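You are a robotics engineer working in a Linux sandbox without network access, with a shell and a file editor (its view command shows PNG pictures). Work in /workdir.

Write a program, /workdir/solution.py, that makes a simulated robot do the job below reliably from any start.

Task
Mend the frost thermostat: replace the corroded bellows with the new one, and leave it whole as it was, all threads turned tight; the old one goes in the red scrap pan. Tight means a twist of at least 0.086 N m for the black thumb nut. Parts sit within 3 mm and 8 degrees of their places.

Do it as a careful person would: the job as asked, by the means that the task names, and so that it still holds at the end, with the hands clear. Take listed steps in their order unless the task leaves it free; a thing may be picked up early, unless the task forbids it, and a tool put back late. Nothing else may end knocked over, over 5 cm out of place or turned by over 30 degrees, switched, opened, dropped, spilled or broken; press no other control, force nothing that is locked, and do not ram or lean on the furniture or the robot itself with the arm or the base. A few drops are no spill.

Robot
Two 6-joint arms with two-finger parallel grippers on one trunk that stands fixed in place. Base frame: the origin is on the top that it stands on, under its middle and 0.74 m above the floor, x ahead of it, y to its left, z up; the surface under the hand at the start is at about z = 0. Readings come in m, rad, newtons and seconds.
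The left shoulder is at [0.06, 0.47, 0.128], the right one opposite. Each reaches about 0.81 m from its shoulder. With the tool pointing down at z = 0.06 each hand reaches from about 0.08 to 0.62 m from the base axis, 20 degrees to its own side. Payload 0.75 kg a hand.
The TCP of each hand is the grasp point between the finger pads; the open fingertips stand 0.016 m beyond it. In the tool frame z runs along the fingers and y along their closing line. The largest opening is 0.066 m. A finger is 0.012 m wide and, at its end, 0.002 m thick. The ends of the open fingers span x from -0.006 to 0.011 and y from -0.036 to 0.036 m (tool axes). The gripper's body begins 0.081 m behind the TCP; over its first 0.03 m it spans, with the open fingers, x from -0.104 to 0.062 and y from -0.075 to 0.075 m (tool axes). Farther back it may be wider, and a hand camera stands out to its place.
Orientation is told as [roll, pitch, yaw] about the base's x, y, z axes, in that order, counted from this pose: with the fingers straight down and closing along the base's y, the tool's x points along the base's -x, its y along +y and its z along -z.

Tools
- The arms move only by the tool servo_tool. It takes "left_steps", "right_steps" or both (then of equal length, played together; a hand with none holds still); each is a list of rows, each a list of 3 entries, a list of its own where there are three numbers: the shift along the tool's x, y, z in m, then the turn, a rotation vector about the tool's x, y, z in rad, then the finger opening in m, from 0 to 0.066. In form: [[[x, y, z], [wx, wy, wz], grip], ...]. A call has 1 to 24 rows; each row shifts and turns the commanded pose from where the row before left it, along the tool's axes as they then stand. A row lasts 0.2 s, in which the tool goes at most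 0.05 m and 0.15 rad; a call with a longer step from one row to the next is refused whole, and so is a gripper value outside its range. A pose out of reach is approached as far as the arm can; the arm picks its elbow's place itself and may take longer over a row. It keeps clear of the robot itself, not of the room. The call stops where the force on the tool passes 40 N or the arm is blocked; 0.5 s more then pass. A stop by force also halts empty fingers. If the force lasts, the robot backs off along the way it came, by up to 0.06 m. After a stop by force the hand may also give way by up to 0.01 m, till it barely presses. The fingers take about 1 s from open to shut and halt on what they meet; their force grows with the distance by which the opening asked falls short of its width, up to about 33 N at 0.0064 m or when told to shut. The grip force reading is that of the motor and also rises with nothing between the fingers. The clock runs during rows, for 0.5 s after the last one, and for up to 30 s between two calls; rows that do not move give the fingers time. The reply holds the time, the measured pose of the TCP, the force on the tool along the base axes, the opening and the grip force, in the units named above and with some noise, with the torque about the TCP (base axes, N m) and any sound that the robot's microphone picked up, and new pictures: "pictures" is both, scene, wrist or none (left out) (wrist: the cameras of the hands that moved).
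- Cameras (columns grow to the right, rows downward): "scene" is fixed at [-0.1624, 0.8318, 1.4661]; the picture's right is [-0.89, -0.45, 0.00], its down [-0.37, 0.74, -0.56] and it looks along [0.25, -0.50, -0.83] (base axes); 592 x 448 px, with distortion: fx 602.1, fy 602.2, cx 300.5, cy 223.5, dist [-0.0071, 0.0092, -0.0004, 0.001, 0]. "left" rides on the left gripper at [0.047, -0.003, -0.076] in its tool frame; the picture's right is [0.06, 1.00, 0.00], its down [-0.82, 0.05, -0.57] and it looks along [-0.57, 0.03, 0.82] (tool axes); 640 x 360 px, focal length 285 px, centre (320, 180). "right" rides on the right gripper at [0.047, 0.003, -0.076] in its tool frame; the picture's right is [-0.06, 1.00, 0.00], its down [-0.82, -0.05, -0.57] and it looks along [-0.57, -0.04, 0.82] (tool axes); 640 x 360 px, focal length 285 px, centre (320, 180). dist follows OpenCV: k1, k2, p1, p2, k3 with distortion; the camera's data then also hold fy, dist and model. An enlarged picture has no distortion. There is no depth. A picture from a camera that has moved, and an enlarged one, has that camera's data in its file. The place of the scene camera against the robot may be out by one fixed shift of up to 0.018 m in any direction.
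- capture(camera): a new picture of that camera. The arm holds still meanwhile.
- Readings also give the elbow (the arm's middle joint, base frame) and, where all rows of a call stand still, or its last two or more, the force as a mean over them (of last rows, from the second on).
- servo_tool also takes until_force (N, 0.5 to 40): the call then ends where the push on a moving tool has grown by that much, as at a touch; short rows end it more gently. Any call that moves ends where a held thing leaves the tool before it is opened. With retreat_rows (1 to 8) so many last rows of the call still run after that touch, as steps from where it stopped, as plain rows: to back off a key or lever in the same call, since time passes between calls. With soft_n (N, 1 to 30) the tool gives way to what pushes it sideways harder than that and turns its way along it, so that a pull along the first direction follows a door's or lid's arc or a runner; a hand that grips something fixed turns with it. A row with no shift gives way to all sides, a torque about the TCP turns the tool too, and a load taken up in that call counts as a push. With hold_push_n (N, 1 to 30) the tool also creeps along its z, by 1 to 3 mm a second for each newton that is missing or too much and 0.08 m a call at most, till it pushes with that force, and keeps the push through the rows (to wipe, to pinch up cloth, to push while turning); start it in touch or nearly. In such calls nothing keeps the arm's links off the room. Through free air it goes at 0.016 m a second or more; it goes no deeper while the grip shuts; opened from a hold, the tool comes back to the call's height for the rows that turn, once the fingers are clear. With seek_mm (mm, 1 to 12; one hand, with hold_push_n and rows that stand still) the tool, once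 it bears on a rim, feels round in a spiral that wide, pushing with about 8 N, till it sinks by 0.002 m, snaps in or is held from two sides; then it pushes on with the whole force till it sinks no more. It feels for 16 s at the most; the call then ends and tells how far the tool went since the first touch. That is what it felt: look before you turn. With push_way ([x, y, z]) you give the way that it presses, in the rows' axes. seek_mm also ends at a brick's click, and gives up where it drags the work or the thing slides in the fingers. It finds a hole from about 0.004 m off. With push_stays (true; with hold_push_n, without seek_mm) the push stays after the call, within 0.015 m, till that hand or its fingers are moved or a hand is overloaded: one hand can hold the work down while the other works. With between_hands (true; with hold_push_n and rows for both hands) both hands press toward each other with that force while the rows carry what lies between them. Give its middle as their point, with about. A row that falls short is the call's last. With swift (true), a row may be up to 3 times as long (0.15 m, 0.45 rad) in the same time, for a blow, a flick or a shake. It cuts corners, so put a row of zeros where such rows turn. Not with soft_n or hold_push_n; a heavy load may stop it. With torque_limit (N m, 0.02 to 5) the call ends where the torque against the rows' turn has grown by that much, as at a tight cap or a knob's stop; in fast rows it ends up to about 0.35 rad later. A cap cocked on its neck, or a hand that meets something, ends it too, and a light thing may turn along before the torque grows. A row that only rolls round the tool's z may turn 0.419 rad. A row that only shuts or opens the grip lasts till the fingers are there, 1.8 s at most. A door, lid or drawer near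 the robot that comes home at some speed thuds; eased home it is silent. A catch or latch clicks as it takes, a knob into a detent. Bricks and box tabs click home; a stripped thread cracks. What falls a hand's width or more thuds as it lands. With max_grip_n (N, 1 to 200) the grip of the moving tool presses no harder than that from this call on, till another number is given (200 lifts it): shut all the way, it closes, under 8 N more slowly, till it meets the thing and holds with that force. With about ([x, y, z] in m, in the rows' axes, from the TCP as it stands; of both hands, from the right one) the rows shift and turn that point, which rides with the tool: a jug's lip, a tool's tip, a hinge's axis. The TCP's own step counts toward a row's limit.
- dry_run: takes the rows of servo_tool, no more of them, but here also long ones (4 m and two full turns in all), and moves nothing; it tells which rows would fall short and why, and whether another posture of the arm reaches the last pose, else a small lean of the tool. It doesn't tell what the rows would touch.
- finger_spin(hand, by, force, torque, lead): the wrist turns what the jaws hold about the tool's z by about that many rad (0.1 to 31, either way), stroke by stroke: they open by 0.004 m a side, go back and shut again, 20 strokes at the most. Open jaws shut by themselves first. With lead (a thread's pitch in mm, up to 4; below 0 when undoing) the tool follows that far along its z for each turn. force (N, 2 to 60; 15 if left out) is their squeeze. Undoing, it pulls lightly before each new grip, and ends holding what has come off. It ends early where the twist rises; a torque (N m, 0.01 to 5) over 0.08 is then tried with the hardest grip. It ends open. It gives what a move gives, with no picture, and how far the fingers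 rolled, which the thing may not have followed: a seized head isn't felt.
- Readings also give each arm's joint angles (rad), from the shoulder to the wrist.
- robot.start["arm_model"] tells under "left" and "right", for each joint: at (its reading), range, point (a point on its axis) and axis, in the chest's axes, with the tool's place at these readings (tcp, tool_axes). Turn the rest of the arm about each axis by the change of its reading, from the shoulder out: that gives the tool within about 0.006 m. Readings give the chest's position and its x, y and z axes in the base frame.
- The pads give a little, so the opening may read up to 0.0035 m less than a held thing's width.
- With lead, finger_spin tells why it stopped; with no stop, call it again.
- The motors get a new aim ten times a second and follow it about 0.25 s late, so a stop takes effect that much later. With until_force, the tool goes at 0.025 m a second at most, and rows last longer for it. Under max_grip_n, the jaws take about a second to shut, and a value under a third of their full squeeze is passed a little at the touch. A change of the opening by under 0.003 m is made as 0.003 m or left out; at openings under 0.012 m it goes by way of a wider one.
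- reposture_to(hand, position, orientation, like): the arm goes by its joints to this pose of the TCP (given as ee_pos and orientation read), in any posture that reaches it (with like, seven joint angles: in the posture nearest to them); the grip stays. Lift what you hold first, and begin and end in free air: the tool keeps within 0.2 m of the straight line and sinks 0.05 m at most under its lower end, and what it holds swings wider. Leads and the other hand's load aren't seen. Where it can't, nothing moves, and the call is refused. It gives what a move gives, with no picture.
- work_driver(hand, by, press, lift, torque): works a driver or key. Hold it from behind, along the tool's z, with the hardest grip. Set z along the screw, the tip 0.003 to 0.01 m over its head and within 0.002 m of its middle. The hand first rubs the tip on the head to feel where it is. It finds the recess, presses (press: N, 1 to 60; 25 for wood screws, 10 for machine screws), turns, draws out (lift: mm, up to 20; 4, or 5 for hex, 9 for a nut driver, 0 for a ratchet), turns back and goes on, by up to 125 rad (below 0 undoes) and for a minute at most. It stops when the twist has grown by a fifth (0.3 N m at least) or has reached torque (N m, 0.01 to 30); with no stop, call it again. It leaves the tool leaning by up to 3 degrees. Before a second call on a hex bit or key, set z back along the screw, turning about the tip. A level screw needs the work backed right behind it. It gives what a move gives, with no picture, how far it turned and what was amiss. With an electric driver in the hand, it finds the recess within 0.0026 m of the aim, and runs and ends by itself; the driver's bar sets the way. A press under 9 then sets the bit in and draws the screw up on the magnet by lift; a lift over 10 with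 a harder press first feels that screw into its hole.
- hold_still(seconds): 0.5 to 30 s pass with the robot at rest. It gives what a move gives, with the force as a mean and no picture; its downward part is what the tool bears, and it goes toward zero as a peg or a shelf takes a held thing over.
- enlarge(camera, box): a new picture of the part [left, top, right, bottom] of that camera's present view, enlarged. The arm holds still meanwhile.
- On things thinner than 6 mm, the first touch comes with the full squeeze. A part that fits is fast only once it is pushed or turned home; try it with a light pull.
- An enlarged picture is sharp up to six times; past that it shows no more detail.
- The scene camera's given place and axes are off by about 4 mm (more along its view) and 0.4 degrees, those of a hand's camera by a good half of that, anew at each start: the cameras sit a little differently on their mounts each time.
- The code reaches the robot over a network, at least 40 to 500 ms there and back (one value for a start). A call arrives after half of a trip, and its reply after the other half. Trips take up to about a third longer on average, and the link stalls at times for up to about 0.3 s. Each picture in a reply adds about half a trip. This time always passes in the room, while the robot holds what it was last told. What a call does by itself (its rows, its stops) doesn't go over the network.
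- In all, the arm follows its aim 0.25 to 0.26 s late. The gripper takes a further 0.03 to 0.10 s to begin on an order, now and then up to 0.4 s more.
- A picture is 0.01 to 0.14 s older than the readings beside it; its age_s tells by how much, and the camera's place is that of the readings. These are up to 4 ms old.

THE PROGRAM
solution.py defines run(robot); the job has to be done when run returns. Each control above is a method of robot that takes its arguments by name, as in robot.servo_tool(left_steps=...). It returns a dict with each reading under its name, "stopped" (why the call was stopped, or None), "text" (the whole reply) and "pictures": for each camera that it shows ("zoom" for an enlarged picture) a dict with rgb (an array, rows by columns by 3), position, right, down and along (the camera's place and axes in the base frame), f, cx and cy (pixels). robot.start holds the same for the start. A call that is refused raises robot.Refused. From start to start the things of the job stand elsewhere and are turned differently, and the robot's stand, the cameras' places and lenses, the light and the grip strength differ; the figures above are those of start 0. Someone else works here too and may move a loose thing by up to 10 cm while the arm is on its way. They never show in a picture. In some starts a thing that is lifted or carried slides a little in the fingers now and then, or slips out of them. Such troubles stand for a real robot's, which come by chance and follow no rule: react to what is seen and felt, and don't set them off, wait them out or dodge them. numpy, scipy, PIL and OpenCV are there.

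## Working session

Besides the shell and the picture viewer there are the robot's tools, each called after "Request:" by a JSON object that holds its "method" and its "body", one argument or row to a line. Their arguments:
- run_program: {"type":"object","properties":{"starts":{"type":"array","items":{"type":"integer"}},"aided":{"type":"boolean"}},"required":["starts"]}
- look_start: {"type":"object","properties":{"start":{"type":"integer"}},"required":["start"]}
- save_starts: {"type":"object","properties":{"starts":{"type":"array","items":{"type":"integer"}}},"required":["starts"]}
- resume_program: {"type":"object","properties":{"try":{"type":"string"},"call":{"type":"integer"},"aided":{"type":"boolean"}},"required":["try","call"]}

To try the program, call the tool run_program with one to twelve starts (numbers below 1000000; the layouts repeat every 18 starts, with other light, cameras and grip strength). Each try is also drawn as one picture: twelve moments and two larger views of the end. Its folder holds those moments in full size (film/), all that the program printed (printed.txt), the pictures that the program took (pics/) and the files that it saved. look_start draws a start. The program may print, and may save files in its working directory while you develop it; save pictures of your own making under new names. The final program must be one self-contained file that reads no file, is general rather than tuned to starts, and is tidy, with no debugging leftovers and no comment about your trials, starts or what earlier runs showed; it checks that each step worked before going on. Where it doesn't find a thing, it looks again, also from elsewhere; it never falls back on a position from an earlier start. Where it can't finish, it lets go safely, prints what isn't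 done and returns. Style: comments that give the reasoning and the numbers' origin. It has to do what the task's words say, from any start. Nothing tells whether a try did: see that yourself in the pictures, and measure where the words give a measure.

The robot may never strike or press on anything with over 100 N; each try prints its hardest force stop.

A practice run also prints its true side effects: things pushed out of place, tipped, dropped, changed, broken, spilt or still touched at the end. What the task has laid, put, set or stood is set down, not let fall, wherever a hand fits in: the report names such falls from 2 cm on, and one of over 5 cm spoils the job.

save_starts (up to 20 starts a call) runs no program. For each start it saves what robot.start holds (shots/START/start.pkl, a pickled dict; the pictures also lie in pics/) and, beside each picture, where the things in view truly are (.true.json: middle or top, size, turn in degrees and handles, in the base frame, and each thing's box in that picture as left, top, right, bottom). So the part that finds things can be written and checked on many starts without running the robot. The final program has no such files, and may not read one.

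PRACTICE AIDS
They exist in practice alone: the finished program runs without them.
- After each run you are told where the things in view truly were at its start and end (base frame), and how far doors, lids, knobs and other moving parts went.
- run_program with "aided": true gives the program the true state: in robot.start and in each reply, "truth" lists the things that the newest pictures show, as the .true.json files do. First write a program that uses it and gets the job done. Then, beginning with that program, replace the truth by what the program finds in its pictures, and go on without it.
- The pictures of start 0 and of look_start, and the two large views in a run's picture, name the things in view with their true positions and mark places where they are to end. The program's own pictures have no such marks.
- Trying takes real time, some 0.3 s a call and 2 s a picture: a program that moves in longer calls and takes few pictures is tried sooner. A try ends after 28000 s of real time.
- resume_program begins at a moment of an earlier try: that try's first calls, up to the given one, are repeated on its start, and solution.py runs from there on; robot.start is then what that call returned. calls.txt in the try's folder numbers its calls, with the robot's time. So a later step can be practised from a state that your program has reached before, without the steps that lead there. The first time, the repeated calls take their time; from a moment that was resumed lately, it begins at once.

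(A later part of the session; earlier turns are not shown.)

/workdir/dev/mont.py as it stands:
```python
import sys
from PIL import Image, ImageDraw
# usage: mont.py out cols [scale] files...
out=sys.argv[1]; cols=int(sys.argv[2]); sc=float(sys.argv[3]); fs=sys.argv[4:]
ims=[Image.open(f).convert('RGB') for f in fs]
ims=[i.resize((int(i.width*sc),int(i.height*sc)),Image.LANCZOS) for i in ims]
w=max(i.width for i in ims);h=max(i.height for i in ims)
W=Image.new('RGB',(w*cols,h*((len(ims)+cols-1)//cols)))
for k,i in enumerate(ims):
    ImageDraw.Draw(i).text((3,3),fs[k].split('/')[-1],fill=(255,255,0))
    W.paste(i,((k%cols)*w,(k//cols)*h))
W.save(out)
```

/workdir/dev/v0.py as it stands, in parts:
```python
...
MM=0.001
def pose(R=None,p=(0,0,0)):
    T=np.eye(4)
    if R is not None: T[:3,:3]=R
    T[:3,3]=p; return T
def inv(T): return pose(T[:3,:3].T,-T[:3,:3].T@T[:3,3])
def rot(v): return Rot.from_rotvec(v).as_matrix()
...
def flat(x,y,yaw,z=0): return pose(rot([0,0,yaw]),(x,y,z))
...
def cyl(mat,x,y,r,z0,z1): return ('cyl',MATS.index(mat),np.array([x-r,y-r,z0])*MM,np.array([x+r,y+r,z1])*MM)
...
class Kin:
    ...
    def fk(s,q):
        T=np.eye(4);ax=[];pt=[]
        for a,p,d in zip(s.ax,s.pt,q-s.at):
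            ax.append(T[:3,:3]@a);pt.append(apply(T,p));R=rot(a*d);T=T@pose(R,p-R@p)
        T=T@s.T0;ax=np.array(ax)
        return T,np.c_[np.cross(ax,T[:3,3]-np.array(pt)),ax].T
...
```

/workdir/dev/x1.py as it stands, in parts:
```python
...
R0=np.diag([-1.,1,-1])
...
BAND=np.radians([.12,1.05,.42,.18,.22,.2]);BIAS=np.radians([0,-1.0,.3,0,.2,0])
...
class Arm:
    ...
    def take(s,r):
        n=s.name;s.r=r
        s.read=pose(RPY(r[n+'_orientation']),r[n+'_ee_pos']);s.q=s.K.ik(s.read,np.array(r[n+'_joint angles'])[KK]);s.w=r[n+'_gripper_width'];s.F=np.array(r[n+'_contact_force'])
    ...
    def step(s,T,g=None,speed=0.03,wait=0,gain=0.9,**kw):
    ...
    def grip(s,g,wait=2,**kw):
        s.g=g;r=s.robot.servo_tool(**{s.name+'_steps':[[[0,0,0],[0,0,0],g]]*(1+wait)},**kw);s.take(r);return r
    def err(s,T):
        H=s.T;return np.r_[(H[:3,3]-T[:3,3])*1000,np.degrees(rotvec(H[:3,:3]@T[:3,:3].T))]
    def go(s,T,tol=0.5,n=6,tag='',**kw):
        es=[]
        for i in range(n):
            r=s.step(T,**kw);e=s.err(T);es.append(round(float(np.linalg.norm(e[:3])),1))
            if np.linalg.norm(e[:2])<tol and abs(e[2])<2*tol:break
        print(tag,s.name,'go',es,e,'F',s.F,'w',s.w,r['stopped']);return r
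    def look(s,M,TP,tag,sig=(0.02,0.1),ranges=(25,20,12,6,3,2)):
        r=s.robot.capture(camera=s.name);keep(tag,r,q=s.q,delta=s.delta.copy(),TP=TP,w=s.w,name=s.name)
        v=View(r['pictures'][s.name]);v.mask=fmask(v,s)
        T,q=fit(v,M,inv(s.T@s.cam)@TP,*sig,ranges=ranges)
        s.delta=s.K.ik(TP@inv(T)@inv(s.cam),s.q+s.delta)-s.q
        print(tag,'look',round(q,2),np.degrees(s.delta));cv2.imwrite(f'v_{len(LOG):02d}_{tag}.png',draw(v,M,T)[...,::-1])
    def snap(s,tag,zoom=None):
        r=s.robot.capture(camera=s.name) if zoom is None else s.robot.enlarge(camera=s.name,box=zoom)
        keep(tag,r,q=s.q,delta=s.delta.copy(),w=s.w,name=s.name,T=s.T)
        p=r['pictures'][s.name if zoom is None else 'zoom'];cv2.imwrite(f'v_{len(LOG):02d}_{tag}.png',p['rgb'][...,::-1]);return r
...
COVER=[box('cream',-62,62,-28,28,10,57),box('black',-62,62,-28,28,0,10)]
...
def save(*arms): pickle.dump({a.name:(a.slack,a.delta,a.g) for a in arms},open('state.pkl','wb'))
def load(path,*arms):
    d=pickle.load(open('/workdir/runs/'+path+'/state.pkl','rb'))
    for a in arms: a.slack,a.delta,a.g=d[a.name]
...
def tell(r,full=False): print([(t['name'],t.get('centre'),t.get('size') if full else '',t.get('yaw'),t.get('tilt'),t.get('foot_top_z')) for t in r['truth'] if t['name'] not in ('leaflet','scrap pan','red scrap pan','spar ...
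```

```bash
cd /workdir; d=$(ls -d runs/*_start13 | tail -1); grep -v "^\[(" $d/printed.txt | head -18; python3 dev/mont.py /tmp/m1.png 2 0.5 $d/v_0{2,3,4,6}*;  python3 dev/mont.py /tmp/m2.png 2 1 $d/v_12* $d/film/11*; python3 -c "
from PIL import Image
a=Image.open('/tmp/m1.png');b=Image.open('/tmp/m2.png');W=Image.new('RGB',(max(a.width,b.width),a.height+b.height));W.paste(a);W.paste(b,(0,a.height));W.save('/tmp/m0.png')"
```

```text
 left go [13.9, 8.0] [ 0.76  0.55 -7.96  0.72  0.08 -0.32] F [-0.7  1.3 -5.9] w 0.037 None
ha look 0.75 [ 0.37  0.13 -0.19 -0.8   0.06  0.03]
 left go [15.6, 17.2, 17.5] [-1.37 -0.03 17.44  2.76  0.2  -0.36] F [ 2.9 -5.5 -1.1] w 0.037 None
hb look 0.64 [ 0.39  0.12 -0.34 -8.59 -0.14  8.2 ]
[ 67.78  18.78 103.98  87.96   6.59 -92.06]
 left go [10.0, 2.4, 4.1] [-1.16  1.4  -3.66  0.5   0.06 -0.17] F [-2.8  6.6  3.2] w 0.037 None
hc look 0.31 [ 1.18  0.37 -0.93  2.73 -1.9  -0.07]
 left go [1.7, 0.7] [-0.16 -0.12 -0.69  0.15 -0.12 -0.2 ] F [  3.1 -11.2  -5. ] w 0.037 None
[ 0.49 -0.75  1.56 -0.97  0.12 -0.13] [-0.8 -0.7  8.6]
[ 1.74 -3.5   0.87 -2.35 -0.1   0.54] [-1.8  3.9 13. ]
 right go [4.1, 3.4] [-0.66  1.65 -2.95 -0.35  0.19 -0.28] F [8.4 7.9 1.8] w 0.066 None
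a look 0.7 [-0.06 -0.97  0.6   1.81 -1.11 -1.57]
 right go [1.6] [ 0.54  0.21  1.54  0.43 -0.39  0.2 ] F [-1.3 -3.9  3. ] w 0.066 None
b look 0.67 [ 0.03 -0.73  0.47  1.67 -1.18 -1.48]
 right go [2.1, 2.3, 1.2, 0.9] [-0.4  -0.62  0.44  0.09  0.13 -0.11] F [ 8.3 12.1 -2.3] w 0.066 None
c look 0.65 [ 0.02 -0.91  0.58  1.74 -1.22 -1.6 ]
0.031 33.4
68 [-0.2  -1.3  -2.39 -0.35  0.07 -0.18] [-7.4 -8.5 -0.3] [-2.  -0.2 13.7] 0.031 None []
```

View /tmp/m0.png

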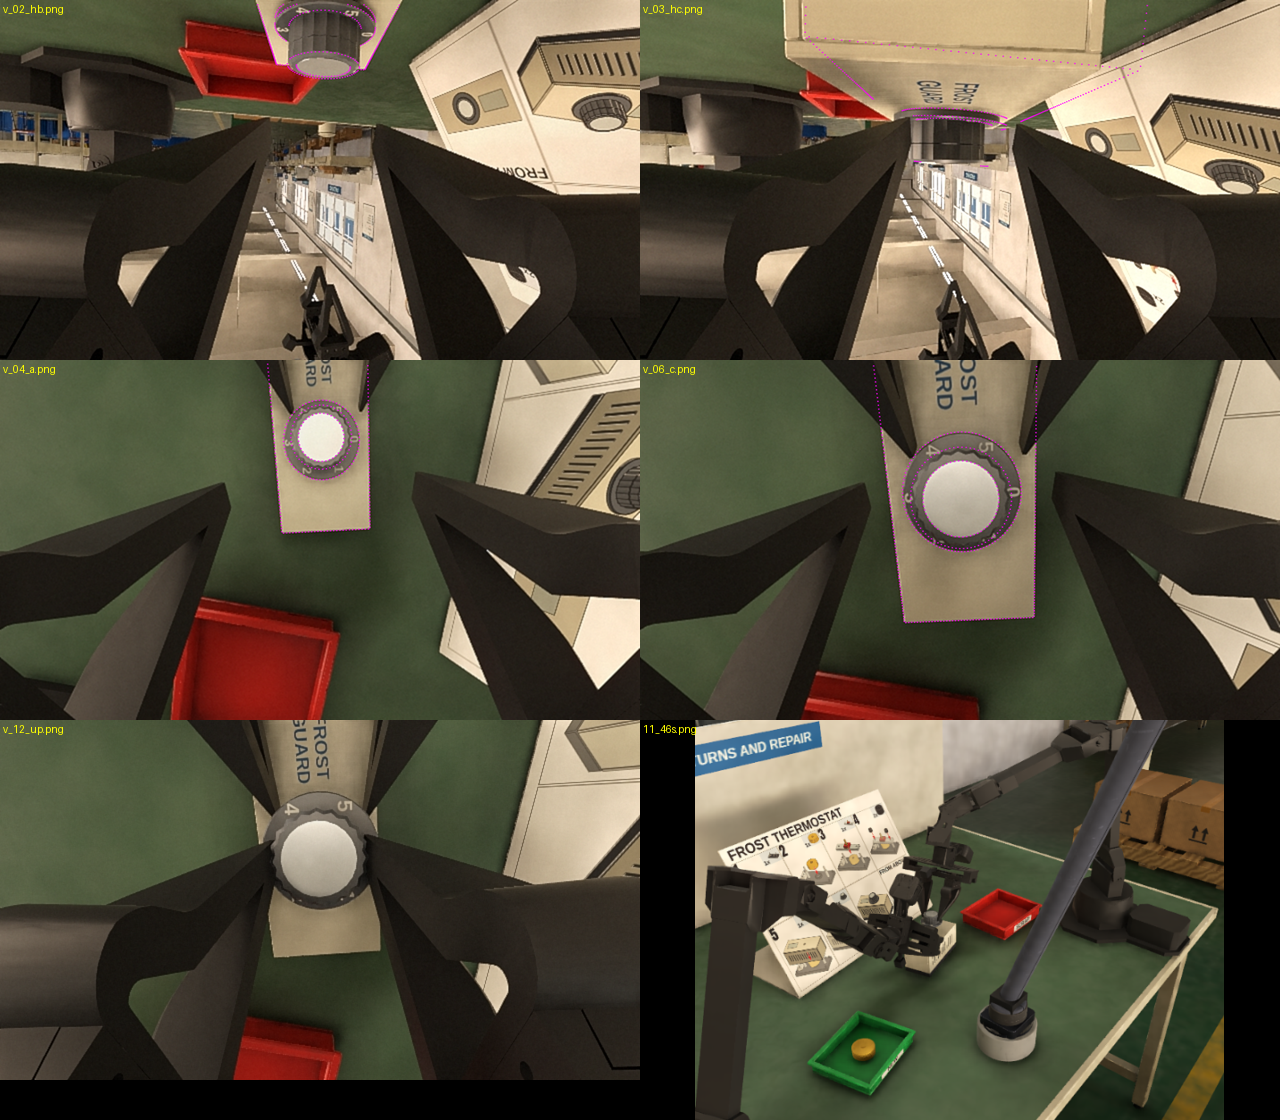

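```bash
cd /workdir
cat >> dev/x1.py <<'E'
def tilted(TP,x,y,z,yaw,tilt=0,tip=(0.002,0,0.016)):
    R=rot([0,0,np.radians(yaw)])@rot([0,-np.radians(tilt),0])@R0
    return TP@pose(R,np.array([x,y,z])*MM-R@tip)
def resume(robot,start,path):
    st=pickle.load(open(f'/workdir/shots/{start}/start.pkl','rb'))
    r=robot.hold_still(seconds=0.5)
    class P: pass
    arms=[]
    for n in ('right','left'):
        p=P();p.start=r;a=Arm(p,n,st['arm_model'][n]);a.robot=robot;arms.append(a)
    load(path,*arms);return arms
def sound(r): return [l for l in r['text'].split('\n') if 'sound' in l or 'hear' in l]
E
cat > dev/e7.py <<'E'
def run(robot):
    a,b=resume(robot,13,'009_start13');TP=flat(0.261,-0.099,np.radians(-75))
    b.delta=np.radians([.37,.13,-.19,-.8,.06,.03])
    b.step(tilted(TP,-15,0,75,0,60),speed=.01);b.step(tilted(TP,-60,0,85,0,60));b.grip(.066)
    b.snap('spindle',[240,40,400,130])
    a.go(tilted(TP,8,0,150,0,-20),tol=3,n=1)
    b.snap('under');b.snap('underz',[220,150,420,262])
    a.go(tilted(TP,8,0,130,0,50),tol=3,n=1) if 0 else None
    b.step(tilted(TP,-120,0,150,0,20))
    a.go(tilted(TP,40,-90,120,0,-20),tol=3,n=1)
    a.go(tilted(TP,40,-90,20,0,-20),tol=1,n=2)
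    r=a.step(tilted(TP,40,-90,4,0,-20),speed=.004);print(a.err(tilted(TP,40,-90,6,0,-20)),a.F)
    a.grip(.05);a.step(tilted(TP,40,-90,60,0,-20));tell(a.snap('knob'),1)
    a.grip(.066);a.go(tilted(TP,8,0,90,0,0),tol=1,n=2);a.look(COVER,TP,'cov')
    a.snap('sp',[260,60,380,128])
    a.go(tilted(TP,8,0,75,90,0),tol=1,n=2);a.look(COVER,TP,'cov');a.snap('sp',[260,60,380,128])
    a.go(tilted(TP,0,0,70,0,0),tol=.7,n=4);a.look(COVER,TP,'cov')
    a.go(tilted(TP,0,0,35,0,0),tol=.7,n=3,speed=.01);a.look(COVER,TP,'cov')
    r=a.grip(0,wait=4,max_grip_n=20);print(a.w,r['right_grip_force'])
    for z in (40,45,55):
        T=tilted(TP,0,0,z,0,0)
        r=a.step(T,speed=.003);print(z,a.err(T),a.F,a.w,r['stopped'],sound(r));tell(a.snap('up'))
    save(a,b)
E
cat dev/v0.py dev/x1.py dev/e7.py > solution.py
```

```text
(no output)
```

Request:
{"method": "resume_program", "body": {
  "try": "009_start13",
  "call": 40,
  "aided": true
}}

```text
start 13: the program ran to its end; ended at 99 s after 39 calls; force stops 1, the hardest at 41 N; side effects: none; picture: runs/010_start13/film.png
truly, at the start (base frame, m): thermostat wall plate middle [0.26, -0.099, 0.025], turned -76.0 degrees; new bellows middle [0.159, 0.18, 0.015], turned -76.0 degrees; vented cover middle [0.26, -0.099, 0.034], turned -76.0 degrees; temperature knob middle [0.262, -0.107, 0.067], turned -76.0 degrees; red scrap pan top [0.24, -0.32, 0.004], turned -90.0 degrees; scrap pan middle [0.24, -0.32, 0.015], turned -90.0 degrees; leaflet middle [0.477, -0.041, 0.133], turned -85.0 degrees
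truly, at the end (base frame, m): thermostat wall plate middle [0.271, -0.092, 0.025], turned -75.0 degrees; new bellows middle [0.159, 0.18, 0.015], turned -76.0 degrees; switch bridge middle [0.273, -0.1, 0.05], turned -75.0 degrees; vented cover middle [0.271, -0.092, 0.034], turned -75.0 degrees; temperature knob middle [0.191, -0.157, 0.01], turned -76.0 degrees; red scrap pan top [0.24, -0.32, 0.004], turned -90.0 degrees; leaflet middle [0.477, -0.041, 0.133], turned -85.0 degrees; scrap pan middle [0.24, -0.32, 0.015], turned -90.0 degrees; spares tray middle [0.159, 0.18, 0.012], turned -76.0 degrees
-0.48  0.15] F [-2.  -0.2 -7.9] w 0.031 None
 right go [7.5] [ 3.63 -0.57  6.59  0.59 -0.46 -0.11] F [6.9 9.8 1. ] w 0.031 None
 right go [5.1, 2.1] [-1.54  0.93 -1.14 -0.11 -0.05  0.56] F [-1.4 -1.2  2.5] w 0.031 None
[0.98 1.26 1.2  0.53 0.03 0.09] [-1.  -1.4 18.4]
[('thermostat wall plate', [0.261, -0.099, 0.025], [0.124, 0.056, 0.049], -75.0, 0, [0.0, 0.049]), ('switch bridge', [0.263, -0.107, 0.05], [0.094, 0.024, 0.035], -75.0, 0, [0.033, 0.068]), ('vented cover', [0.261, -0.099, 0.034], [0.124, 0.056, 0.047], -75.0, 0, [0.01, 0.057]), ('temperature knob', [0.191, -0.157, 0.01], [0.044, 0.044, 0.019], -76.0, 0, [0.0, 0.019])]
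 right go [2.2, 1.5] [ 1.24  0.85  0.3  -0.5   0.21 -0.13] F [ -6.2 -11.6  -2.4] w 0.066 None
cov look 0.9 [-0.14 -0.81  0.61  1.98 -1.27 -1.67]
 right go [2.7, 1.7] [-0.22  1.32 -1.09 -0.26  0.05  0.32] F [ 5.8  7.7 -1.6] w 0.066 None
cov look 0.6 [-4.72  6.22 -8.57  9.58  9.35 -8.2 ]
 right go [2.2, 0.3] [-0.07 -0.27 -0.17  0.06 -0.16 -0.01] F [ 2.2  4.  -3.9] w 0.066 None
cov look 0.9 [-0.19 -0.78  0.42  2.09 -1.1  -1.72]
 right go [21.5, 21.7, 21.7] [ 9.49  4.84 18.93  2.5  -2.01 -0.06] F [-1.2 -1.4  1.8] w 0.066 stopped in row 4 (right hand): the force on the tool passed its limit at 41 N (the readings are from after the stop); the commanded pose is now the measured one
cov look 0.14 [-2.04 -0.38  1.98  3.72 -4.46 -4.03]
0.0359 17.6
40 [ 6.04  2.3  11.8   1.64 -1.6  -0.59] [ -4.6 -11.4  11.5] 0.0277 None []
[('thermostat wall plate', [0.267, -0.096, 0.03], '', -76.0, 12, [0.0, 0.059]), ('switch bridge', [0.274, -0.103, 0.055], '', -76.0, 12, [0.036, 0.075]), ('vented cover', [0.269, -0.096, 0.039], '', -76.0, 12, [0.01, 0.067]), ('temperature knob', [0.191, -0.157, 0.01], '', -76.0, 0, [0.0, 0.019])]
45 [ 1.17  2.1   5.3   0.71 -0.45 -0.38] [ -5.4 -12.5  16.5] 0.0272 None []
[('thermostat wall plate', [0.265, -0.096, 0.027], '', -76.0, 6, [0.0, 0.055]), ('switch bridge', [0.269, -0.103, 0.053], '', -76.0, 6, [0.034, 0.072]), ('vented cover', [0.266, -0.096, 0.036], '', -76.0, 6, [0.01, 0.063]), ('temperature knob', [0.191, -0.157, 0.01], '', -76.0, 0, [0.0, 0.019])]
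55 [-3.39  0.66 -6.27 -0.42  0.56  0.46] [-4.6 -9.3 -3.2] 0.0 None []
[('thermostat wall plate', [0.271, -0.092, 0.025], '', -75.0, 0, [0.0, 0.049]), ('switch bridge', [0.273, -0.1, 0.05], '', -75.0, 0, [0.033, 0.068]), ('vented cover', [0.271, -0.092, 0.034], '', -75.0, 0, [0.01, 0.057]), ('temperature knob', [0.191, -0.157, 0.01], '', -76.0, 0, [0.0, 0.019])]
```

```bash
cd /workdir; d=$(ls -d runs/*_start13* | tail -1); echo $d; grep -v "^\[(" $d/printed.txt | head -8; python3 dev/mont.py /tmp/m0.png 2 1 $d/v_0{1,3,4,6,8}* $d/film/11*
```

```text
runs/010_start13
 right go [1.4] [-1.14 -0.67 -0.3   0.13 -0.48  0.15] F [-2.  -0.2 -7.9] w 0.031 None
 right go [7.5] [ 3.63 -0.57  6.59  0.59 -0.46 -0.11] F [6.9 9.8 1. ] w 0.031 None
 right go [5.1, 2.1] [-1.54  0.93 -1.14 -0.11 -0.05  0.56] F [-1.4 -1.2  2.5] w 0.031 None
[0.98 1.26 1.2  0.53 0.03 0.09] [-1.  -1.4 18.4]
 right go [2.2, 1.5] [ 1.24  0.85  0.3  -0.5   0.21 -0.13] F [ -6.2 -11.6  -2.4] w 0.066 None
cov look 0.9 [-0.14 -0.81  0.61  1.98 -1.27 -1.67]
 right go [2.7, 1.7] [-0.22  1.32 -1.09 -0.26  0.05  0.32] F [ 5.8  7.7 -1.6] w 0.066 None
cov look 0.6 [-4.72  6.22 -8.57  9.58  9.35 -8.2 ]
```

View /tmp/m0.png

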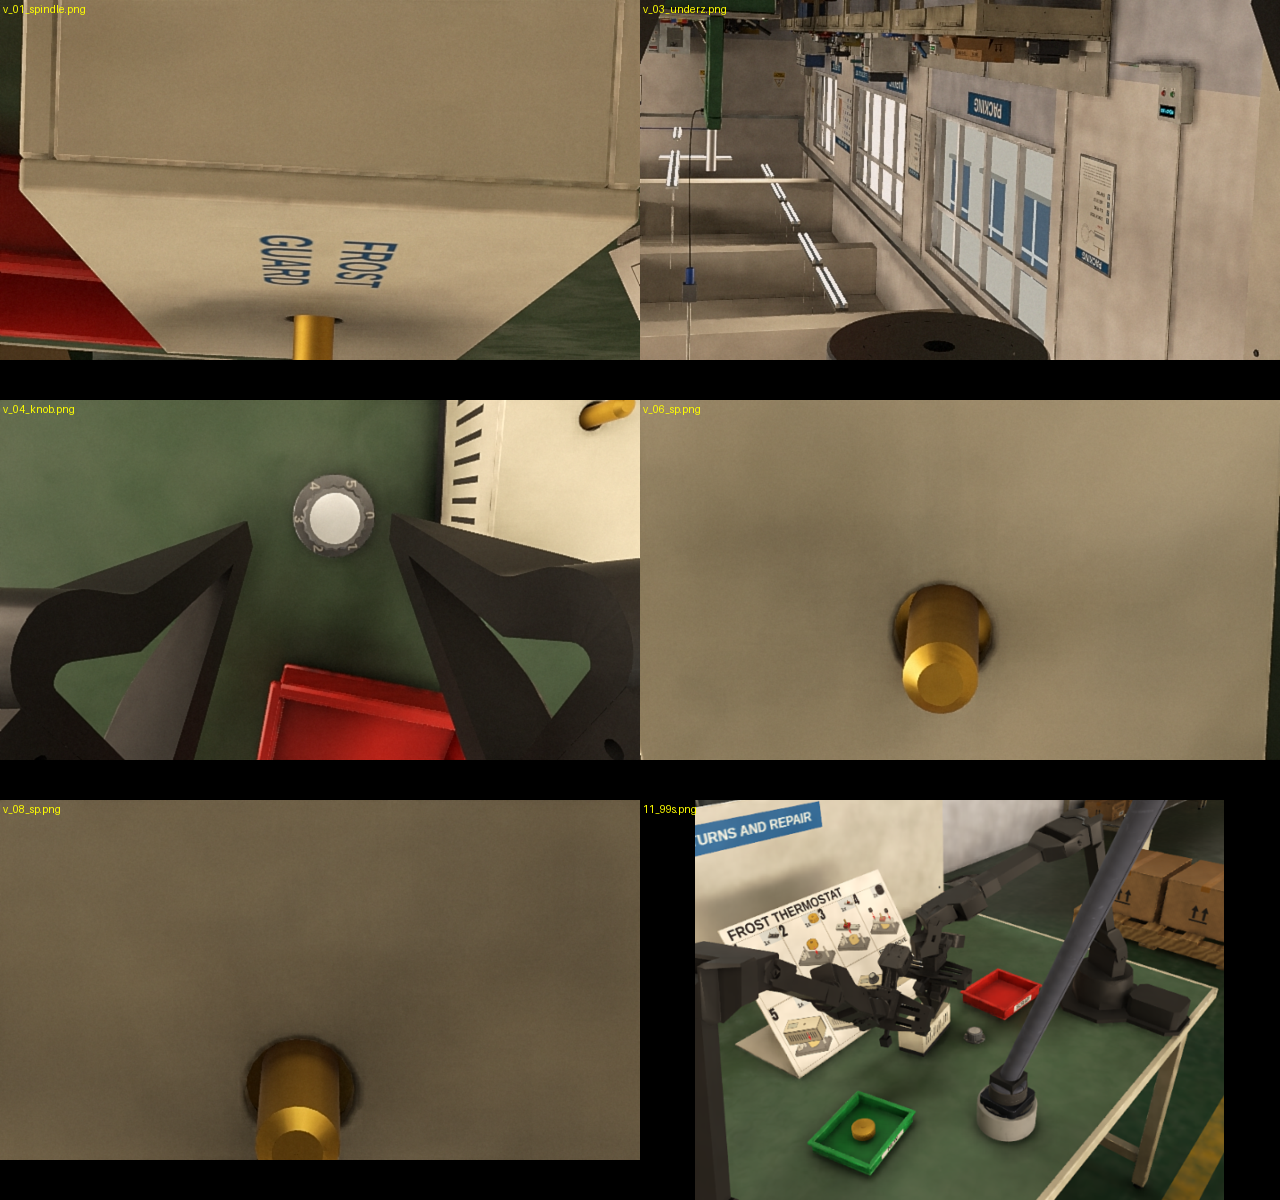

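```bash
cd /workdir; d=runs/010_start13; python3 dev/mont.py /tmp/m0.png 2 0.5 $d/v_0{7,9}* $d/v_10*; cat $d/calls.txt | tail -24 | tr '\n' ';'
```

```text
56 64.3 s capture;57 66.7 s servo_tool;58 68.4 s servo_tool;59 69.5 s servo_tool;60 69.7 s capture;61 70.0 s enlarge;62 73.4 s servo_tool;63 74.5 s servo_tool;64 74.7 s capture;65 75.0 s enlarge;66 78.4 s servo_tool;67 79.5 s servo_tool;68 79.7 s capture;69 82.0 s servo_tool;70 83.4 s servo_tool;71 85.0 s servo_tool;72 85.2 s capture;73 91.8 s servo_tool;74 94.4 s servo_tool;75 94.6 s capture;76 96.3 s servo_tool;77 96.5 s capture;78 98.9 s servo_tool;79 99.1 s capture;
```

View /tmp/m0.png

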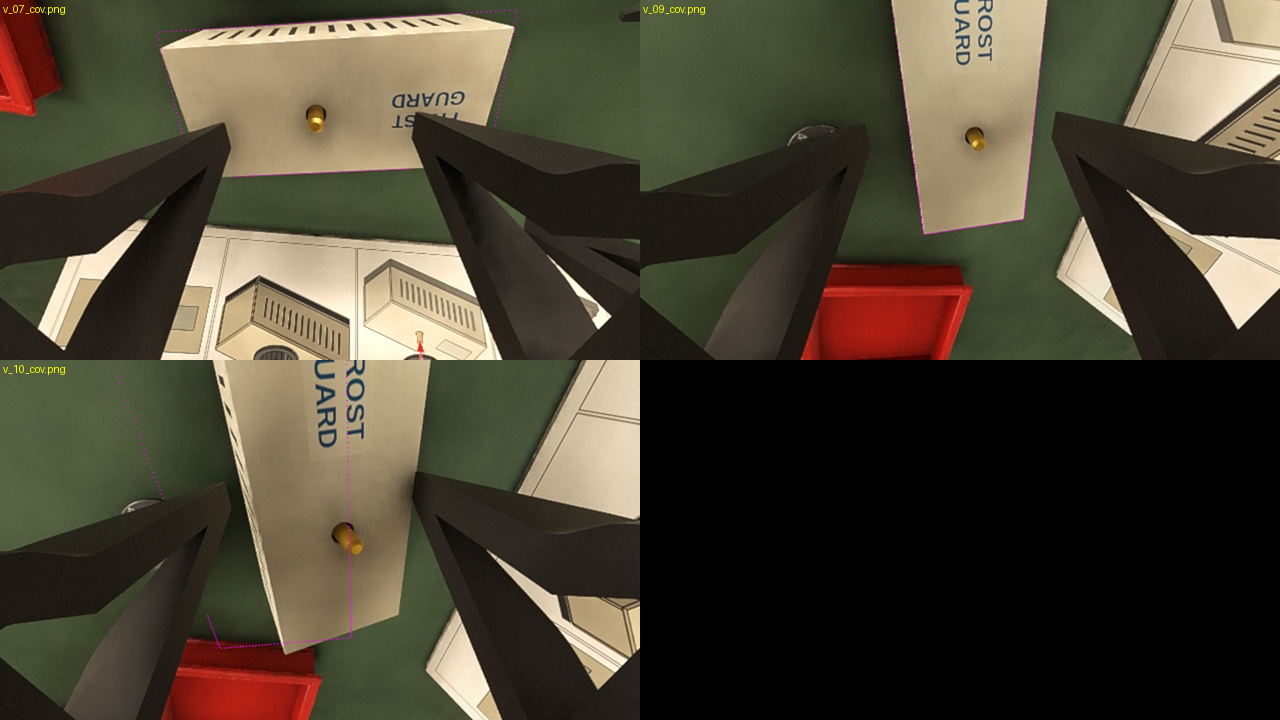

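```bash
cd /workdir
sed -i 's/def look(s,M,TP,tag,sig=(0.02,0.1),ranges=(25,20,12,6,3,2))/def look(s,M,TP,tag,sig=(0.002,0.01),ranges=(8,4,2))/' dev/x1.py
cat > dev/e8.py <<'E'
def run(robot):
    a,b=resume(robot,13,'010_start13');TP=flat(0.261,-0.099,np.radians(-75))
    b.delta=np.radians([.37,.13,-.19,-.8,.06,.03]);a.delta=np.radians([-0.14,-0.81,0.61,1.98,-1.27,-1.67]);a.g=.066
    b.step(tilted(TP,-200,-30,170,0,20))
    a.go(tilted(TP,0,0,66,0,0),tol=.7,n=4);a.look(COVER,TP,'cov')
    a.go(tilted(TP,0,0,62,0,0),tol=.7,n=4)
    a.go(tilted(TP,0,0,35,0,0),tol=.7,n=3,speed=.01);a.look(COVER,TP,'cov')
    r=a.grip(0,wait=4,max_grip_n=20);print(a.w,r['right_grip_force'])
    for z in (40,45,55):
        T=tilted(TP,0,0,z,0,0)
        r=a.step(T,speed=.003);print(z,a.err(T),a.F,a.w,r['stopped'],sound(r));tell(a.snap('up'))
    save(a,b)
E
cat dev/v0.py dev/x1.py dev/e8.py > solution.py
```

```text
(no output)
```

Request:
{"method": "resume_program", "body": {
  "try": "010_start13",
  "call": 61,
  "aided": true
}}

```text
start 13: the program ran to its end; ended at 96 s after 22 calls; force stops 0; side effects: fr cover is still touched; picture: runs/011_start13/film.png
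truly, at the start (base frame, m): thermostat wall plate middle [0.26, -0.099, 0.025], turned -76.0 degrees; new bellows middle [0.159, 0.18, 0.015], turned -76.0 degrees; vented cover middle [0.26, -0.099, 0.034], turned -76.0 degrees; temperature knob middle [0.262, -0.107, 0.067], turned -76.0 degrees; red scrap pan top [0.24, -0.32, 0.004], turned -90.0 degrees; scrap pan middle [0.24, -0.32, 0.015], turned -90.0 degrees; leaflet middle [0.477, -0.041, 0.133], turned -85.0 degrees
truly, at the end (base frame, m): thermostat wall plate middle [0.263, -0.102, 0.045], turned -75.0 degrees; new bellows middle [0.159, 0.18, 0.015], turned -76.0 degrees; switch bridge middle [0.264, -0.11, 0.071], turned -75.0 degrees; vented cover middle [0.262, -0.102, 0.054], turned -75.0 degrees; temperature knob middle [0.191, -0.157, 0.01], turned -76.0 degrees; red scrap pan top [0.24, -0.32, 0.004], turned -90.0 degrees; spares tray middle [0.159, 0.18, 0.012], turned -76.0 degrees; leaflet middle [0.477, -0.041, 0.133], turned -85.0 degrees; scrap pan middle [0.24, -0.32, 0.015], turned -90.0 degrees
 right go [11.2, 13.6, 2.6, 1.2] [-0.04  0.19 -1.23  0.03 -0.02 -0.31] F [ 1.2  3.  -6.7] w 0.066 None
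cov look 0.9 [-0.13 -0.85  0.6   1.92 -1.27 -1.6 ]
 right go [1.6, 1.6, 2.5, 1.1] [-0.83 -0.38 -0.53 -0.02  0.17 -0.2 ] F [ 0.1  0.9 -7. ] w 0.066 None
 right go [3.1, 0.8, 1.8] [-0.65 -0.42 -1.63 -0.18  0.17  0.29] F [-4.9 -9.3 -1.3] w 0.066 None
cov look 0.9 [-0.02 -0.8   0.42  1.98 -1.2  -1.53]
0.0553 17.7
40 [ 0.57  0.53 -3.93 -0.11  0.2   0.21] [ 5.8 12.1 -7.9] 0.0553 None []
[('thermostat wall plate', [0.262, -0.101, 0.026], '', -75.0, 0, [0.001, 0.051]), ('switch bridge', [0.264, -0.109, 0.052], '', -75.0, 0, [0.035, 0.07]), ('vented cover', [0.262, -0.101, 0.035], '', -75.0, 0, [0.012, 0.059]), ('temperature knob', [0.191, -0.157, 0.01], '', -76.0, 0, [0.0, 0.019])]
45 [-0.62 -2.78 -3.64 -0.67  0.38  0.06] [  0.7  -0.3 -11.6] 0.0553 None []
[('thermostat wall plate', [0.261, -0.104, 0.032], '', -75.0, 1, [0.007, 0.057]), ('switch bridge', [0.263, -0.112, 0.058], '', -75.0, 1, [0.04, 0.076]), ('vented cover', [0.261, -0.104, 0.041], '', -75.0, 1, [0.017, 0.065]), ('temperature knob', [0.191, -0.157, 0.01], '', -76.0, 0, [0.0, 0.019])]
55 [ 0.56 -0.54 -0.82 -0.13 -0.06  0.13] [  0.7  -0.9 -11.5] 0.0553 None []
[('thermostat wall plate', [0.263, -0.102, 0.045], '', -75.0, 1, [0.02, 0.07]), ('switch bridge', [0.264, -0.11, 0.071], '', -75.0, 1, [0.053, 0.088]), ('vented cover', [0.262, -0.102, 0.054], '', -75.0, 1, [0.03, 0.078]), ('temperature knob', [0.191, -0.157, 0.01], '', -76.0, 0, [0.0, 0.019])]
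```

```bash
cd /workdir
cat > dev/e9.py <<'E'
def run(robot):
    a,b=resume(robot,13,'010_start13');TP=flat(0.261,-0.099,np.radians(-75))
    b.delta=np.radians([.37,.13,-.19,-.8,.06,.03]);a.delta=np.radians([-0.14,-0.81,0.61,1.98,-1.27,-1.67]);a.g=.066
    CS=COVER+[cyl('brass',8,0,3,57,67)]
    a.go(tilted(TP,25,0,80,0,-25),tol=.7,n=2);a.look(CS,TP,'cov')
    a.go(tilted(TP,20,0,62,0,-25),tol=.7,n=4)
    a.go(tilted(TP,20,0,38,0,-25),tol=.7,n=3,speed=.01)
    b.grip(.02,wait=0);tip=(.008,0,.016)
    b.go(tilted(TP,-15,0,85,0,45,tip),tol=1,n=3);b.look(CS,TP,'h')
    b.go(tilted(TP,8,0,72,0,45,tip),tol=.7,n=4);b.look(CS,TP,'h')
    b.go(tilted(TP,9,0,63.5,0,45,tip),tol=.5,n=4);b.look(CS,TP,'h');a.snap('see')
    r=b.grip(0,wait=3);print(b.w,r['left_grip_force']);b.snap('g',[240,70,400,160])
    b.step(tilted(TP,9,0,56,0,45,tip),speed=.004);print(b.F,b.w)
    r=a.grip(0,wait=4,max_grip_n=25);print(a.w,r['right_grip_force']);a.snap('see')
    for z in (41,43,45,47):
        T=tilted(TP,20,0,z,0,-25)
        r=a.step(T,speed=.003);b.take(r);print(z,a.err(T),a.F,b.F,a.w,b.w,r['stopped'],sound(r));tell(a.snap('up'))
    b.snap('g')
    save(a,b)
E
cat dev/v0.py dev/x1.py dev/e9.py > solution.py
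```

```text
(no output)
```

Request:
{"method": "resume_program", "body": {
  "try": "010_start13",
  "call": 61,
  "aided": true
}}

```text
start 13: the program ran to its end; ended at 113 s after 41 calls; force stops 0; side effects: fr bridge is still touched; fr cover is still touched; picture: runs/012_start13/film.png
truly, at the start (base frame, m): thermostat wall plate middle [0.26, -0.099, 0.025], turned -76.0 degrees; new bellows middle [0.159, 0.18, 0.015], turned -76.0 degrees; vented cover middle [0.26, -0.099, 0.034], turned -76.0 degrees; temperature knob middle [0.262, -0.107, 0.067], turned -76.0 degrees; red scrap pan top [0.24, -0.32, 0.004], turned -90.0 degrees; scrap pan middle [0.24, -0.32, 0.015], turned -90.0 degrees; leaflet middle [0.477, -0.041, 0.133], turned -85.0 degrees
truly, at the end (base frame, m): thermostat wall plate middle [0.259, -0.103, 0.026], turned -76.0 degrees; new bellows middle [0.159, 0.18, 0.015], turned -76.0 degrees; switch bridge middle [0.262, -0.111, 0.052], turned -76.0 degrees; vented cover middle [0.26, -0.103, 0.035], turned -76.0 degrees; temperature knob middle [0.191, -0.157, 0.01], turned -76.0 degrees; red scrap pan top [0.24, -0.32, 0.004], turned -90.0 degrees; scrap pan middle [0.24, -0.32, 0.015], turned -90.0 degrees; leaflet middle [0.477, -0.041, 0.133], turned -85.0 degrees; spares tray middle [0.159, 0.18, 0.012], turned -76.0 degrees
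 right go [14.2, 0.8] [ 0.54 -0.12  0.55  0.51  0.22 -0.53] F [ 7.2  9.7 -2.8] w 0.066 None
cov look 0.87 [-0.17 -0.87  0.55  1.93 -1.17 -1.63]
 right go [3.4, 2.6, 2.3, 1.3] [-0.49  0.38 -1.17 -0.38  0.19 -0.12] F [ 7.   9.  -4.3] w 0.066 None
 right go [2.5, 1.0, 1.8] [ 1.64 -0.56 -0.61  0.38 -0.22  0.32] F [ 4.2  6.1 -4.6] w 0.066 None
 left go [10.8, 1.6, 2.1] [ 0.68 -1.91  0.64 -0.16 -0.37 -0.06] F [  6.  -13.2  -0.2] w 0.0202 None
h look 0.87 [ 0.19  0.27 -0.1  -0.33  0.09 -0.69]
 left go [1.7, 2.1, 2.7, 2.4] [-0.21 -0.45 -2.3   0.16 -0.1  -0.07] F [  6.9 -14.7  -2.6] w 0.0202 None
h look 0.84 [ 0.18  0.18  0.13 -0.28 -0.13 -0.71]
 left go [3.0, 4.0, 1.4, 0.8] [ 0.19 -0.73 -0.37  0.12 -0.03  0.13] F [  5.3 -11.   -0.4] w 0.0202 None
h look 0.83 [ 0.18  0.19 -0.01 -0.22  0.12 -0.76]
0.0046 32.9
[ 0.5 -2.5  8.3] 0.0046
0.0552 22.5
41 [ 2.05  0.11  0.21  0.54 -0.76  0.36] [-5.4 -6.3  2. ] [ 1.4 -2.5  8.1] 0.0552 0.0046 None []
[('thermostat wall plate', [0.263, -0.101, 0.025], '', -75.0, 0, [0.0, 0.049]), ('switch bridge', [0.265, -0.109, 0.05], '', -75.0, 0, [0.033, 0.068]), ('vented cover', [0.263, -0.101, 0.034], '', -75.0, 0, [0.01, 0.057]), ('temperature knob', [0.191, -0.157, 0.01], '', -76.0, 0, [0.0, 0.019])]
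43 [ 0.62 -0.28 -1.52 -0.28  0.06 -0.45] [ 1.1 -0.4 -2.2] [-0.2 -1.4  7.4] 0.0552 0.0046 None []
[('thermostat wall plate', [0.262, -0.102, 0.025], '', -76.0, 1, [0.0, 0.05]), ('switch bridge', [0.264, -0.109, 0.051], '', -76.0, 1, [0.033, 0.069]), ('vented cover', [0.262, -0.102, 0.034], '', -76.0, 1, [0.01, 0.058]), ('temperature knob', [0.191, -0.157, 0.01], '', -76.0, 0, [0.0, 0.019])]
45 [-1.33 -1.38 -2.95 -0.66  1.   -0.62] [-1.9 -0.3 -5.8] [-0.1 -2.3  8.6] 0.0552 0.0046 None []
[('thermostat wall plate', [0.26, -0.103, 0.025], '', -76.0, 2, [0.0, 0.051]), ('switch bridge', [0.262, -0.11, 0.051], '', -76.0, 2, [0.033, 0.069]), ('vented cover', [0.26, -0.103, 0.035], '', -76.0, 2, [0.01, 0.059]), ('temperature knob', [0.191, -0.157, 0.01], '', -76.0, 0, [0.0, 0.019])]
47 [-1.66 -1.57 -4.86 -0.72  0.75  0.03] [ 1.3  3.4 -6.8] [ 0.  -2.9  7.9] 0.0552 0.0046 None []
[('thermostat wall plate', [0.259, -0.103, 0.026], '', -76.0, 2, [0.0, 0.051]), ('switch bridge', [0.262, -0.111, 0.051], '', -76.0, 2, [0.033, 0.069]), ('vented cover', [0.26, -0.103, 0.035], '', -76.0, 2, [0.01, 0.059]), ('temperature knob', [0.191, -0.157, 0.01], '', -76.0, 0, [0.0, 0.019])]
```

```bash
cd /workdir; d=$(ls -d runs/*_start13* | tail -1); echo $d; grep -v "^\[(" $d/printed.txt | head -9; python3 dev/mont.py /tmp/m0.png 2 1 $d/v_0{5,6}* $d/v_1{1,2}*
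```

```text
runs/012_start13
 right go [14.2, 0.8] [ 0.54 -0.12  0.55  0.51  0.22 -0.53] F [ 7.2  9.7 -2.8] w 0.066 None
cov look 0.87 [-0.17 -0.87  0.55  1.93 -1.17 -1.63]
 right go [3.4, 2.6, 2.3, 1.3] [-0.49  0.38 -1.17 -0.38  0.19 -0.12] F [ 7.   9.  -4.3] w 0.066 None
 right go [2.5, 1.0, 1.8] [ 1.64 -0.56 -0.61  0.38 -0.22  0.32] F [ 4.2  6.1 -4.6] w 0.066 None
 left go [10.8, 1.6, 2.1] [ 0.68 -1.91  0.64 -0.16 -0.37 -0.06] F [  6.  -13.2  -0.2] w 0.0202 None
h look 0.87 [ 0.19  0.27 -0.1  -0.33  0.09 -0.69]
 left go [1.7, 2.1, 2.7, 2.4] [-0.21 -0.45 -2.3   0.16 -0.1  -0.07] F [  6.9 -14.7  -2.6] w 0.0202 None
h look 0.84 [ 0.18  0.18  0.13 -0.28 -0.13 -0.71]
 left go [3.0, 4.0, 1.4, 0.8] [ 0.19 -0.73 -0.37  0.12 -0.03  0.13] F [  5.3 -11.   -0.4] w 0.0202 None
```

View /tmp/m0.png

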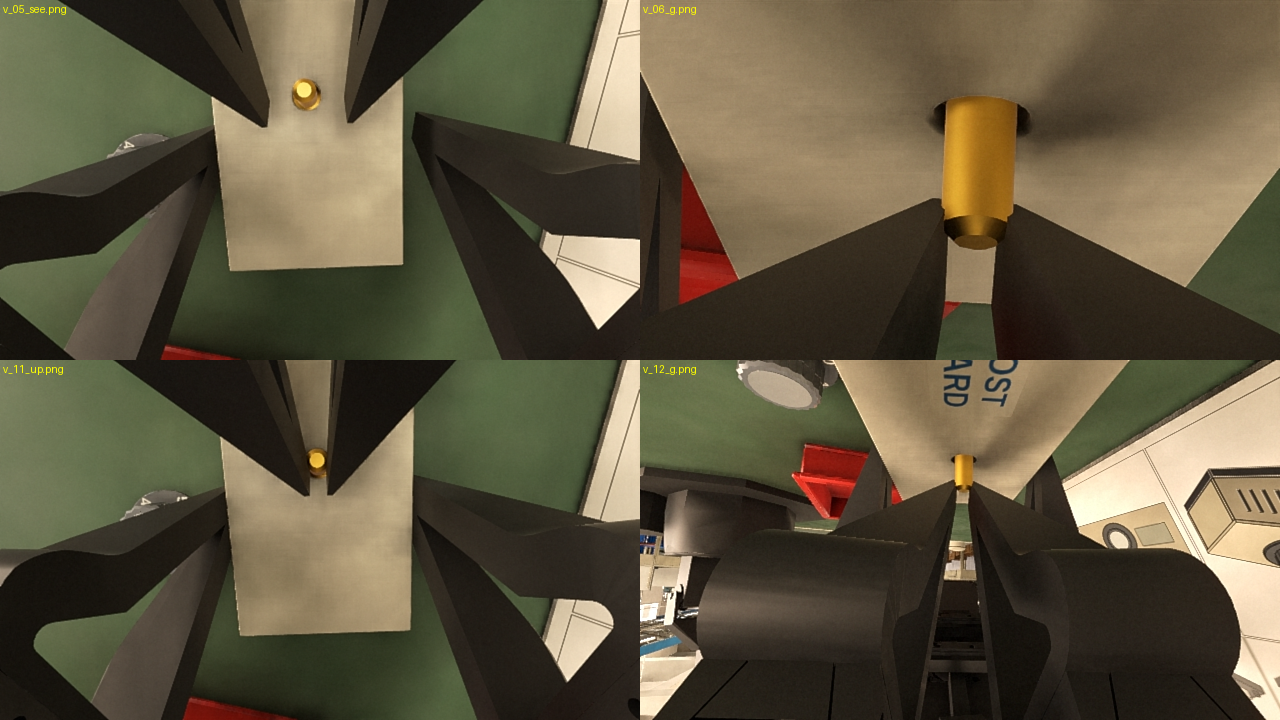

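```bash
cd /workdir; cat >> dev/x1.py <<'E'
def nudge(a,d,speed=0.002,**kw):
    d=np.array(d)*MM;n=max(1,int(np.ceil(np.linalg.norm(d)/speed)));q0=a.q.copy();dq=np.linalg.lstsq(a.K.fk(a.q+a.delta)[1],np.r_[d,0,0,0],rcond=1e-3)[0]
    r=a.robot.servo_tool(**{a.name+'_steps':[[(a.T[:3,:3].T@d/n).tolist(),[0,0,0],a.g]]*n},**kw);a.take(r)
    a.slack=np.clip(a.slack+(dq-(a.q-q0))/BAND,-1,1);return r
def inP(TP,a): return (inv(TP)@a.T@[0.002,0,0.016,1])[:3]*1000
E
cat > dev/e10.py <<'E'
def run(robot):
    a,b=resume(robot,13,'012_start13');TP=flat(0.261,-0.099,np.radians(-75))
    nudge(b,[0,0,-8]);print(b.F,inP(TP,b))
    z0=inP(TP,a)[2]
    for i in range(10):
        r=nudge(a,[0,0,2.5]);b.take(r);print(i,inP(TP,a),inP(TP,b),a.F,b.F,a.w,b.w,r['stopped'],sound(r))
        if inP(TP,a)[2]>z0+5:break
    tell(a.snap('up'));b.snap('g')
    save(a,b)
E
cat dev/v0.py dev/x1.py dev/e10.py > solution.py; tail -1 runs/012_start13/calls.txt
```

```text
102 112.9 s capture
```

Request:
{"method": "resume_program", "body": {
  "try": "012_start13",
  "call": 102,
  "aided": true
}}

```text
start 13: the program ran to its end; ended at 123 s after 10 calls; force stops 0; side effects: fr bridge is still touched; fr cover is still touched; picture: runs/013_start13/film.png
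truly, at the start (base frame, m): thermostat wall plate middle [0.26, -0.099, 0.025], turned -76.0 degrees; new bellows middle [0.159, 0.18, 0.015], turned -76.0 degrees; vented cover middle [0.26, -0.099, 0.034], turned -76.0 degrees; temperature knob middle [0.262, -0.107, 0.067], turned -76.0 degrees; red scrap pan top [0.24, -0.32, 0.004], turned -90.0 degrees; scrap pan middle [0.24, -0.32, 0.015], turned -90.0 degrees; leaflet middle [0.477, -0.041, 0.133], turned -85.0 degrees
truly, at the end (base frame, m): thermostat wall plate middle [0.259, -0.107, 0.025], turned -75.0 degrees; new bellows middle [0.159, 0.18, 0.015], turned -76.0 degrees; switch bridge middle [0.261, -0.114, 0.051], turned -75.0 degrees; vented cover middle [0.258, -0.106, 0.04], turned -75.0 degrees; temperature knob middle [0.191, -0.157, 0.01], turned -76.0 degrees; red scrap pan top [0.24, -0.32, 0.004], turned -90.0 degrees; scrap pan middle [0.24, -0.32, 0.015], turned -90.0 degrees; leaflet middle [0.477, -0.041, 0.133], turned -85.0 degrees; spares tray middle [0.159, 0.18, 0.012], turned -76.0 degrees
[-0.9  0.  12.4] [18.48 -1.29 68.81]
0 [23.   -1.15 42.21] [18.68 -1.33 68.82] [  2.3   1.5 -11.4] [-1.2 -0.8 12.2] 0.0552 0.0046 None []
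1 [23.43 -1.87 42.38] [19.14 -1.69 69.34] [  0.5  -0.6 -12.9] [-1.2 -0.4 12.5] 0.0552 0.0046 None []
2 [23.87 -2.61 42.85] [19.45 -2.28 69.68] [  1.5   3.1 -21. ] [-1.7 -1.  13.7] 0.0552 0.0046 None []
3 [24.59 -3.55 43.07] [19.98 -3.04 70.09] [  0.8   1.3 -23.6] [-1.3 -1.5 12.3] 0.0552 0.0046 None []
4 [23.73 -3.03 46.94] [19.49 -3.57 67.86] [  1.8   0.5 -22.6] [-1.4 -3.2 10.8] 0.0552 0.0046 None ['heard: pop']
5 [23.83 -3.89 47.5 ] [20.01 -4.38 68.16] [  1.2   4.3 -23.8] [-1.7 -3.6 10.9] 0.0552 0.0046 None []
[('thermostat wall plate', [0.259, -0.106, 0.025], '', -75.0, 0, [0.0, 0.05]), ('switch bridge', [0.261, -0.114, 0.051], '', -75.0, 0, [0.033, 0.069]), ('vented cover', [0.258, -0.106, 0.04], '', -75.0, 3, [0.014, 0.066]), ('temperature knob', [0.191, -0.157, 0.01], '', -76.0, 0, [0.0, 0.019])]
```

```bash
cd /workdir
cat > dev/e11.py <<'E'
def run(robot):
    a,b=resume(robot,13,'013_start13');TP=flat(0.259,-0.107,np.radians(-75))
    nudge(b,[0,0,12],.004);b.grip(.02);b.step(tilted(TP,-20,0,100,0,45));b.step(tilted(TP,-150,0,170,0,20))
    print(inP(TP,a));tell(a.snap('c'))
    a.go(tilted(TP,19,0,70,0,-25),tol=1,n=1,speed=.005);a.go(tilted(TP,19,0,115,0,-25),tol=1,n=1,speed=.008);tell(a.snap('c'))
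    b.grip(.066);b.snap('inside')
    a.go(tilted(TP,19,-160,115,0,-25),tol=1,n=1);a.go(tilted(TP,19,-160,36,0,-25),tol=1,n=2);a.step(tilted(TP,19,-160,27,0,-25),speed=.004);print(a.F)
    a.grip(.066);a.step(tilted(TP,19,-160,100,0,-25),speed=.01)
    for yaw,tilt,x,y,z in ((0,-30,8,0,90),(0,0,8,0,80),(90,0,8,0,80),(90,30,8,-10,60),(-90,0,8,0,80),(45,0,8,0,80)):
        a.go(tilted(TP,x,y,z,yaw,tilt),tol=2,n=2);r=a.snap('in');a.snap('inz',[160,0,480,180])
    tell(r,1)
    a.go(tilted(TP,8,0,90,0,0),tol=2,n=2)
    save(a,b)
E
cat dev/v0.py dev/x1.py dev/e11.py > solution.py; tail -1 runs/013_start13/calls.txt
```

```text
112 122.6 s capture
```

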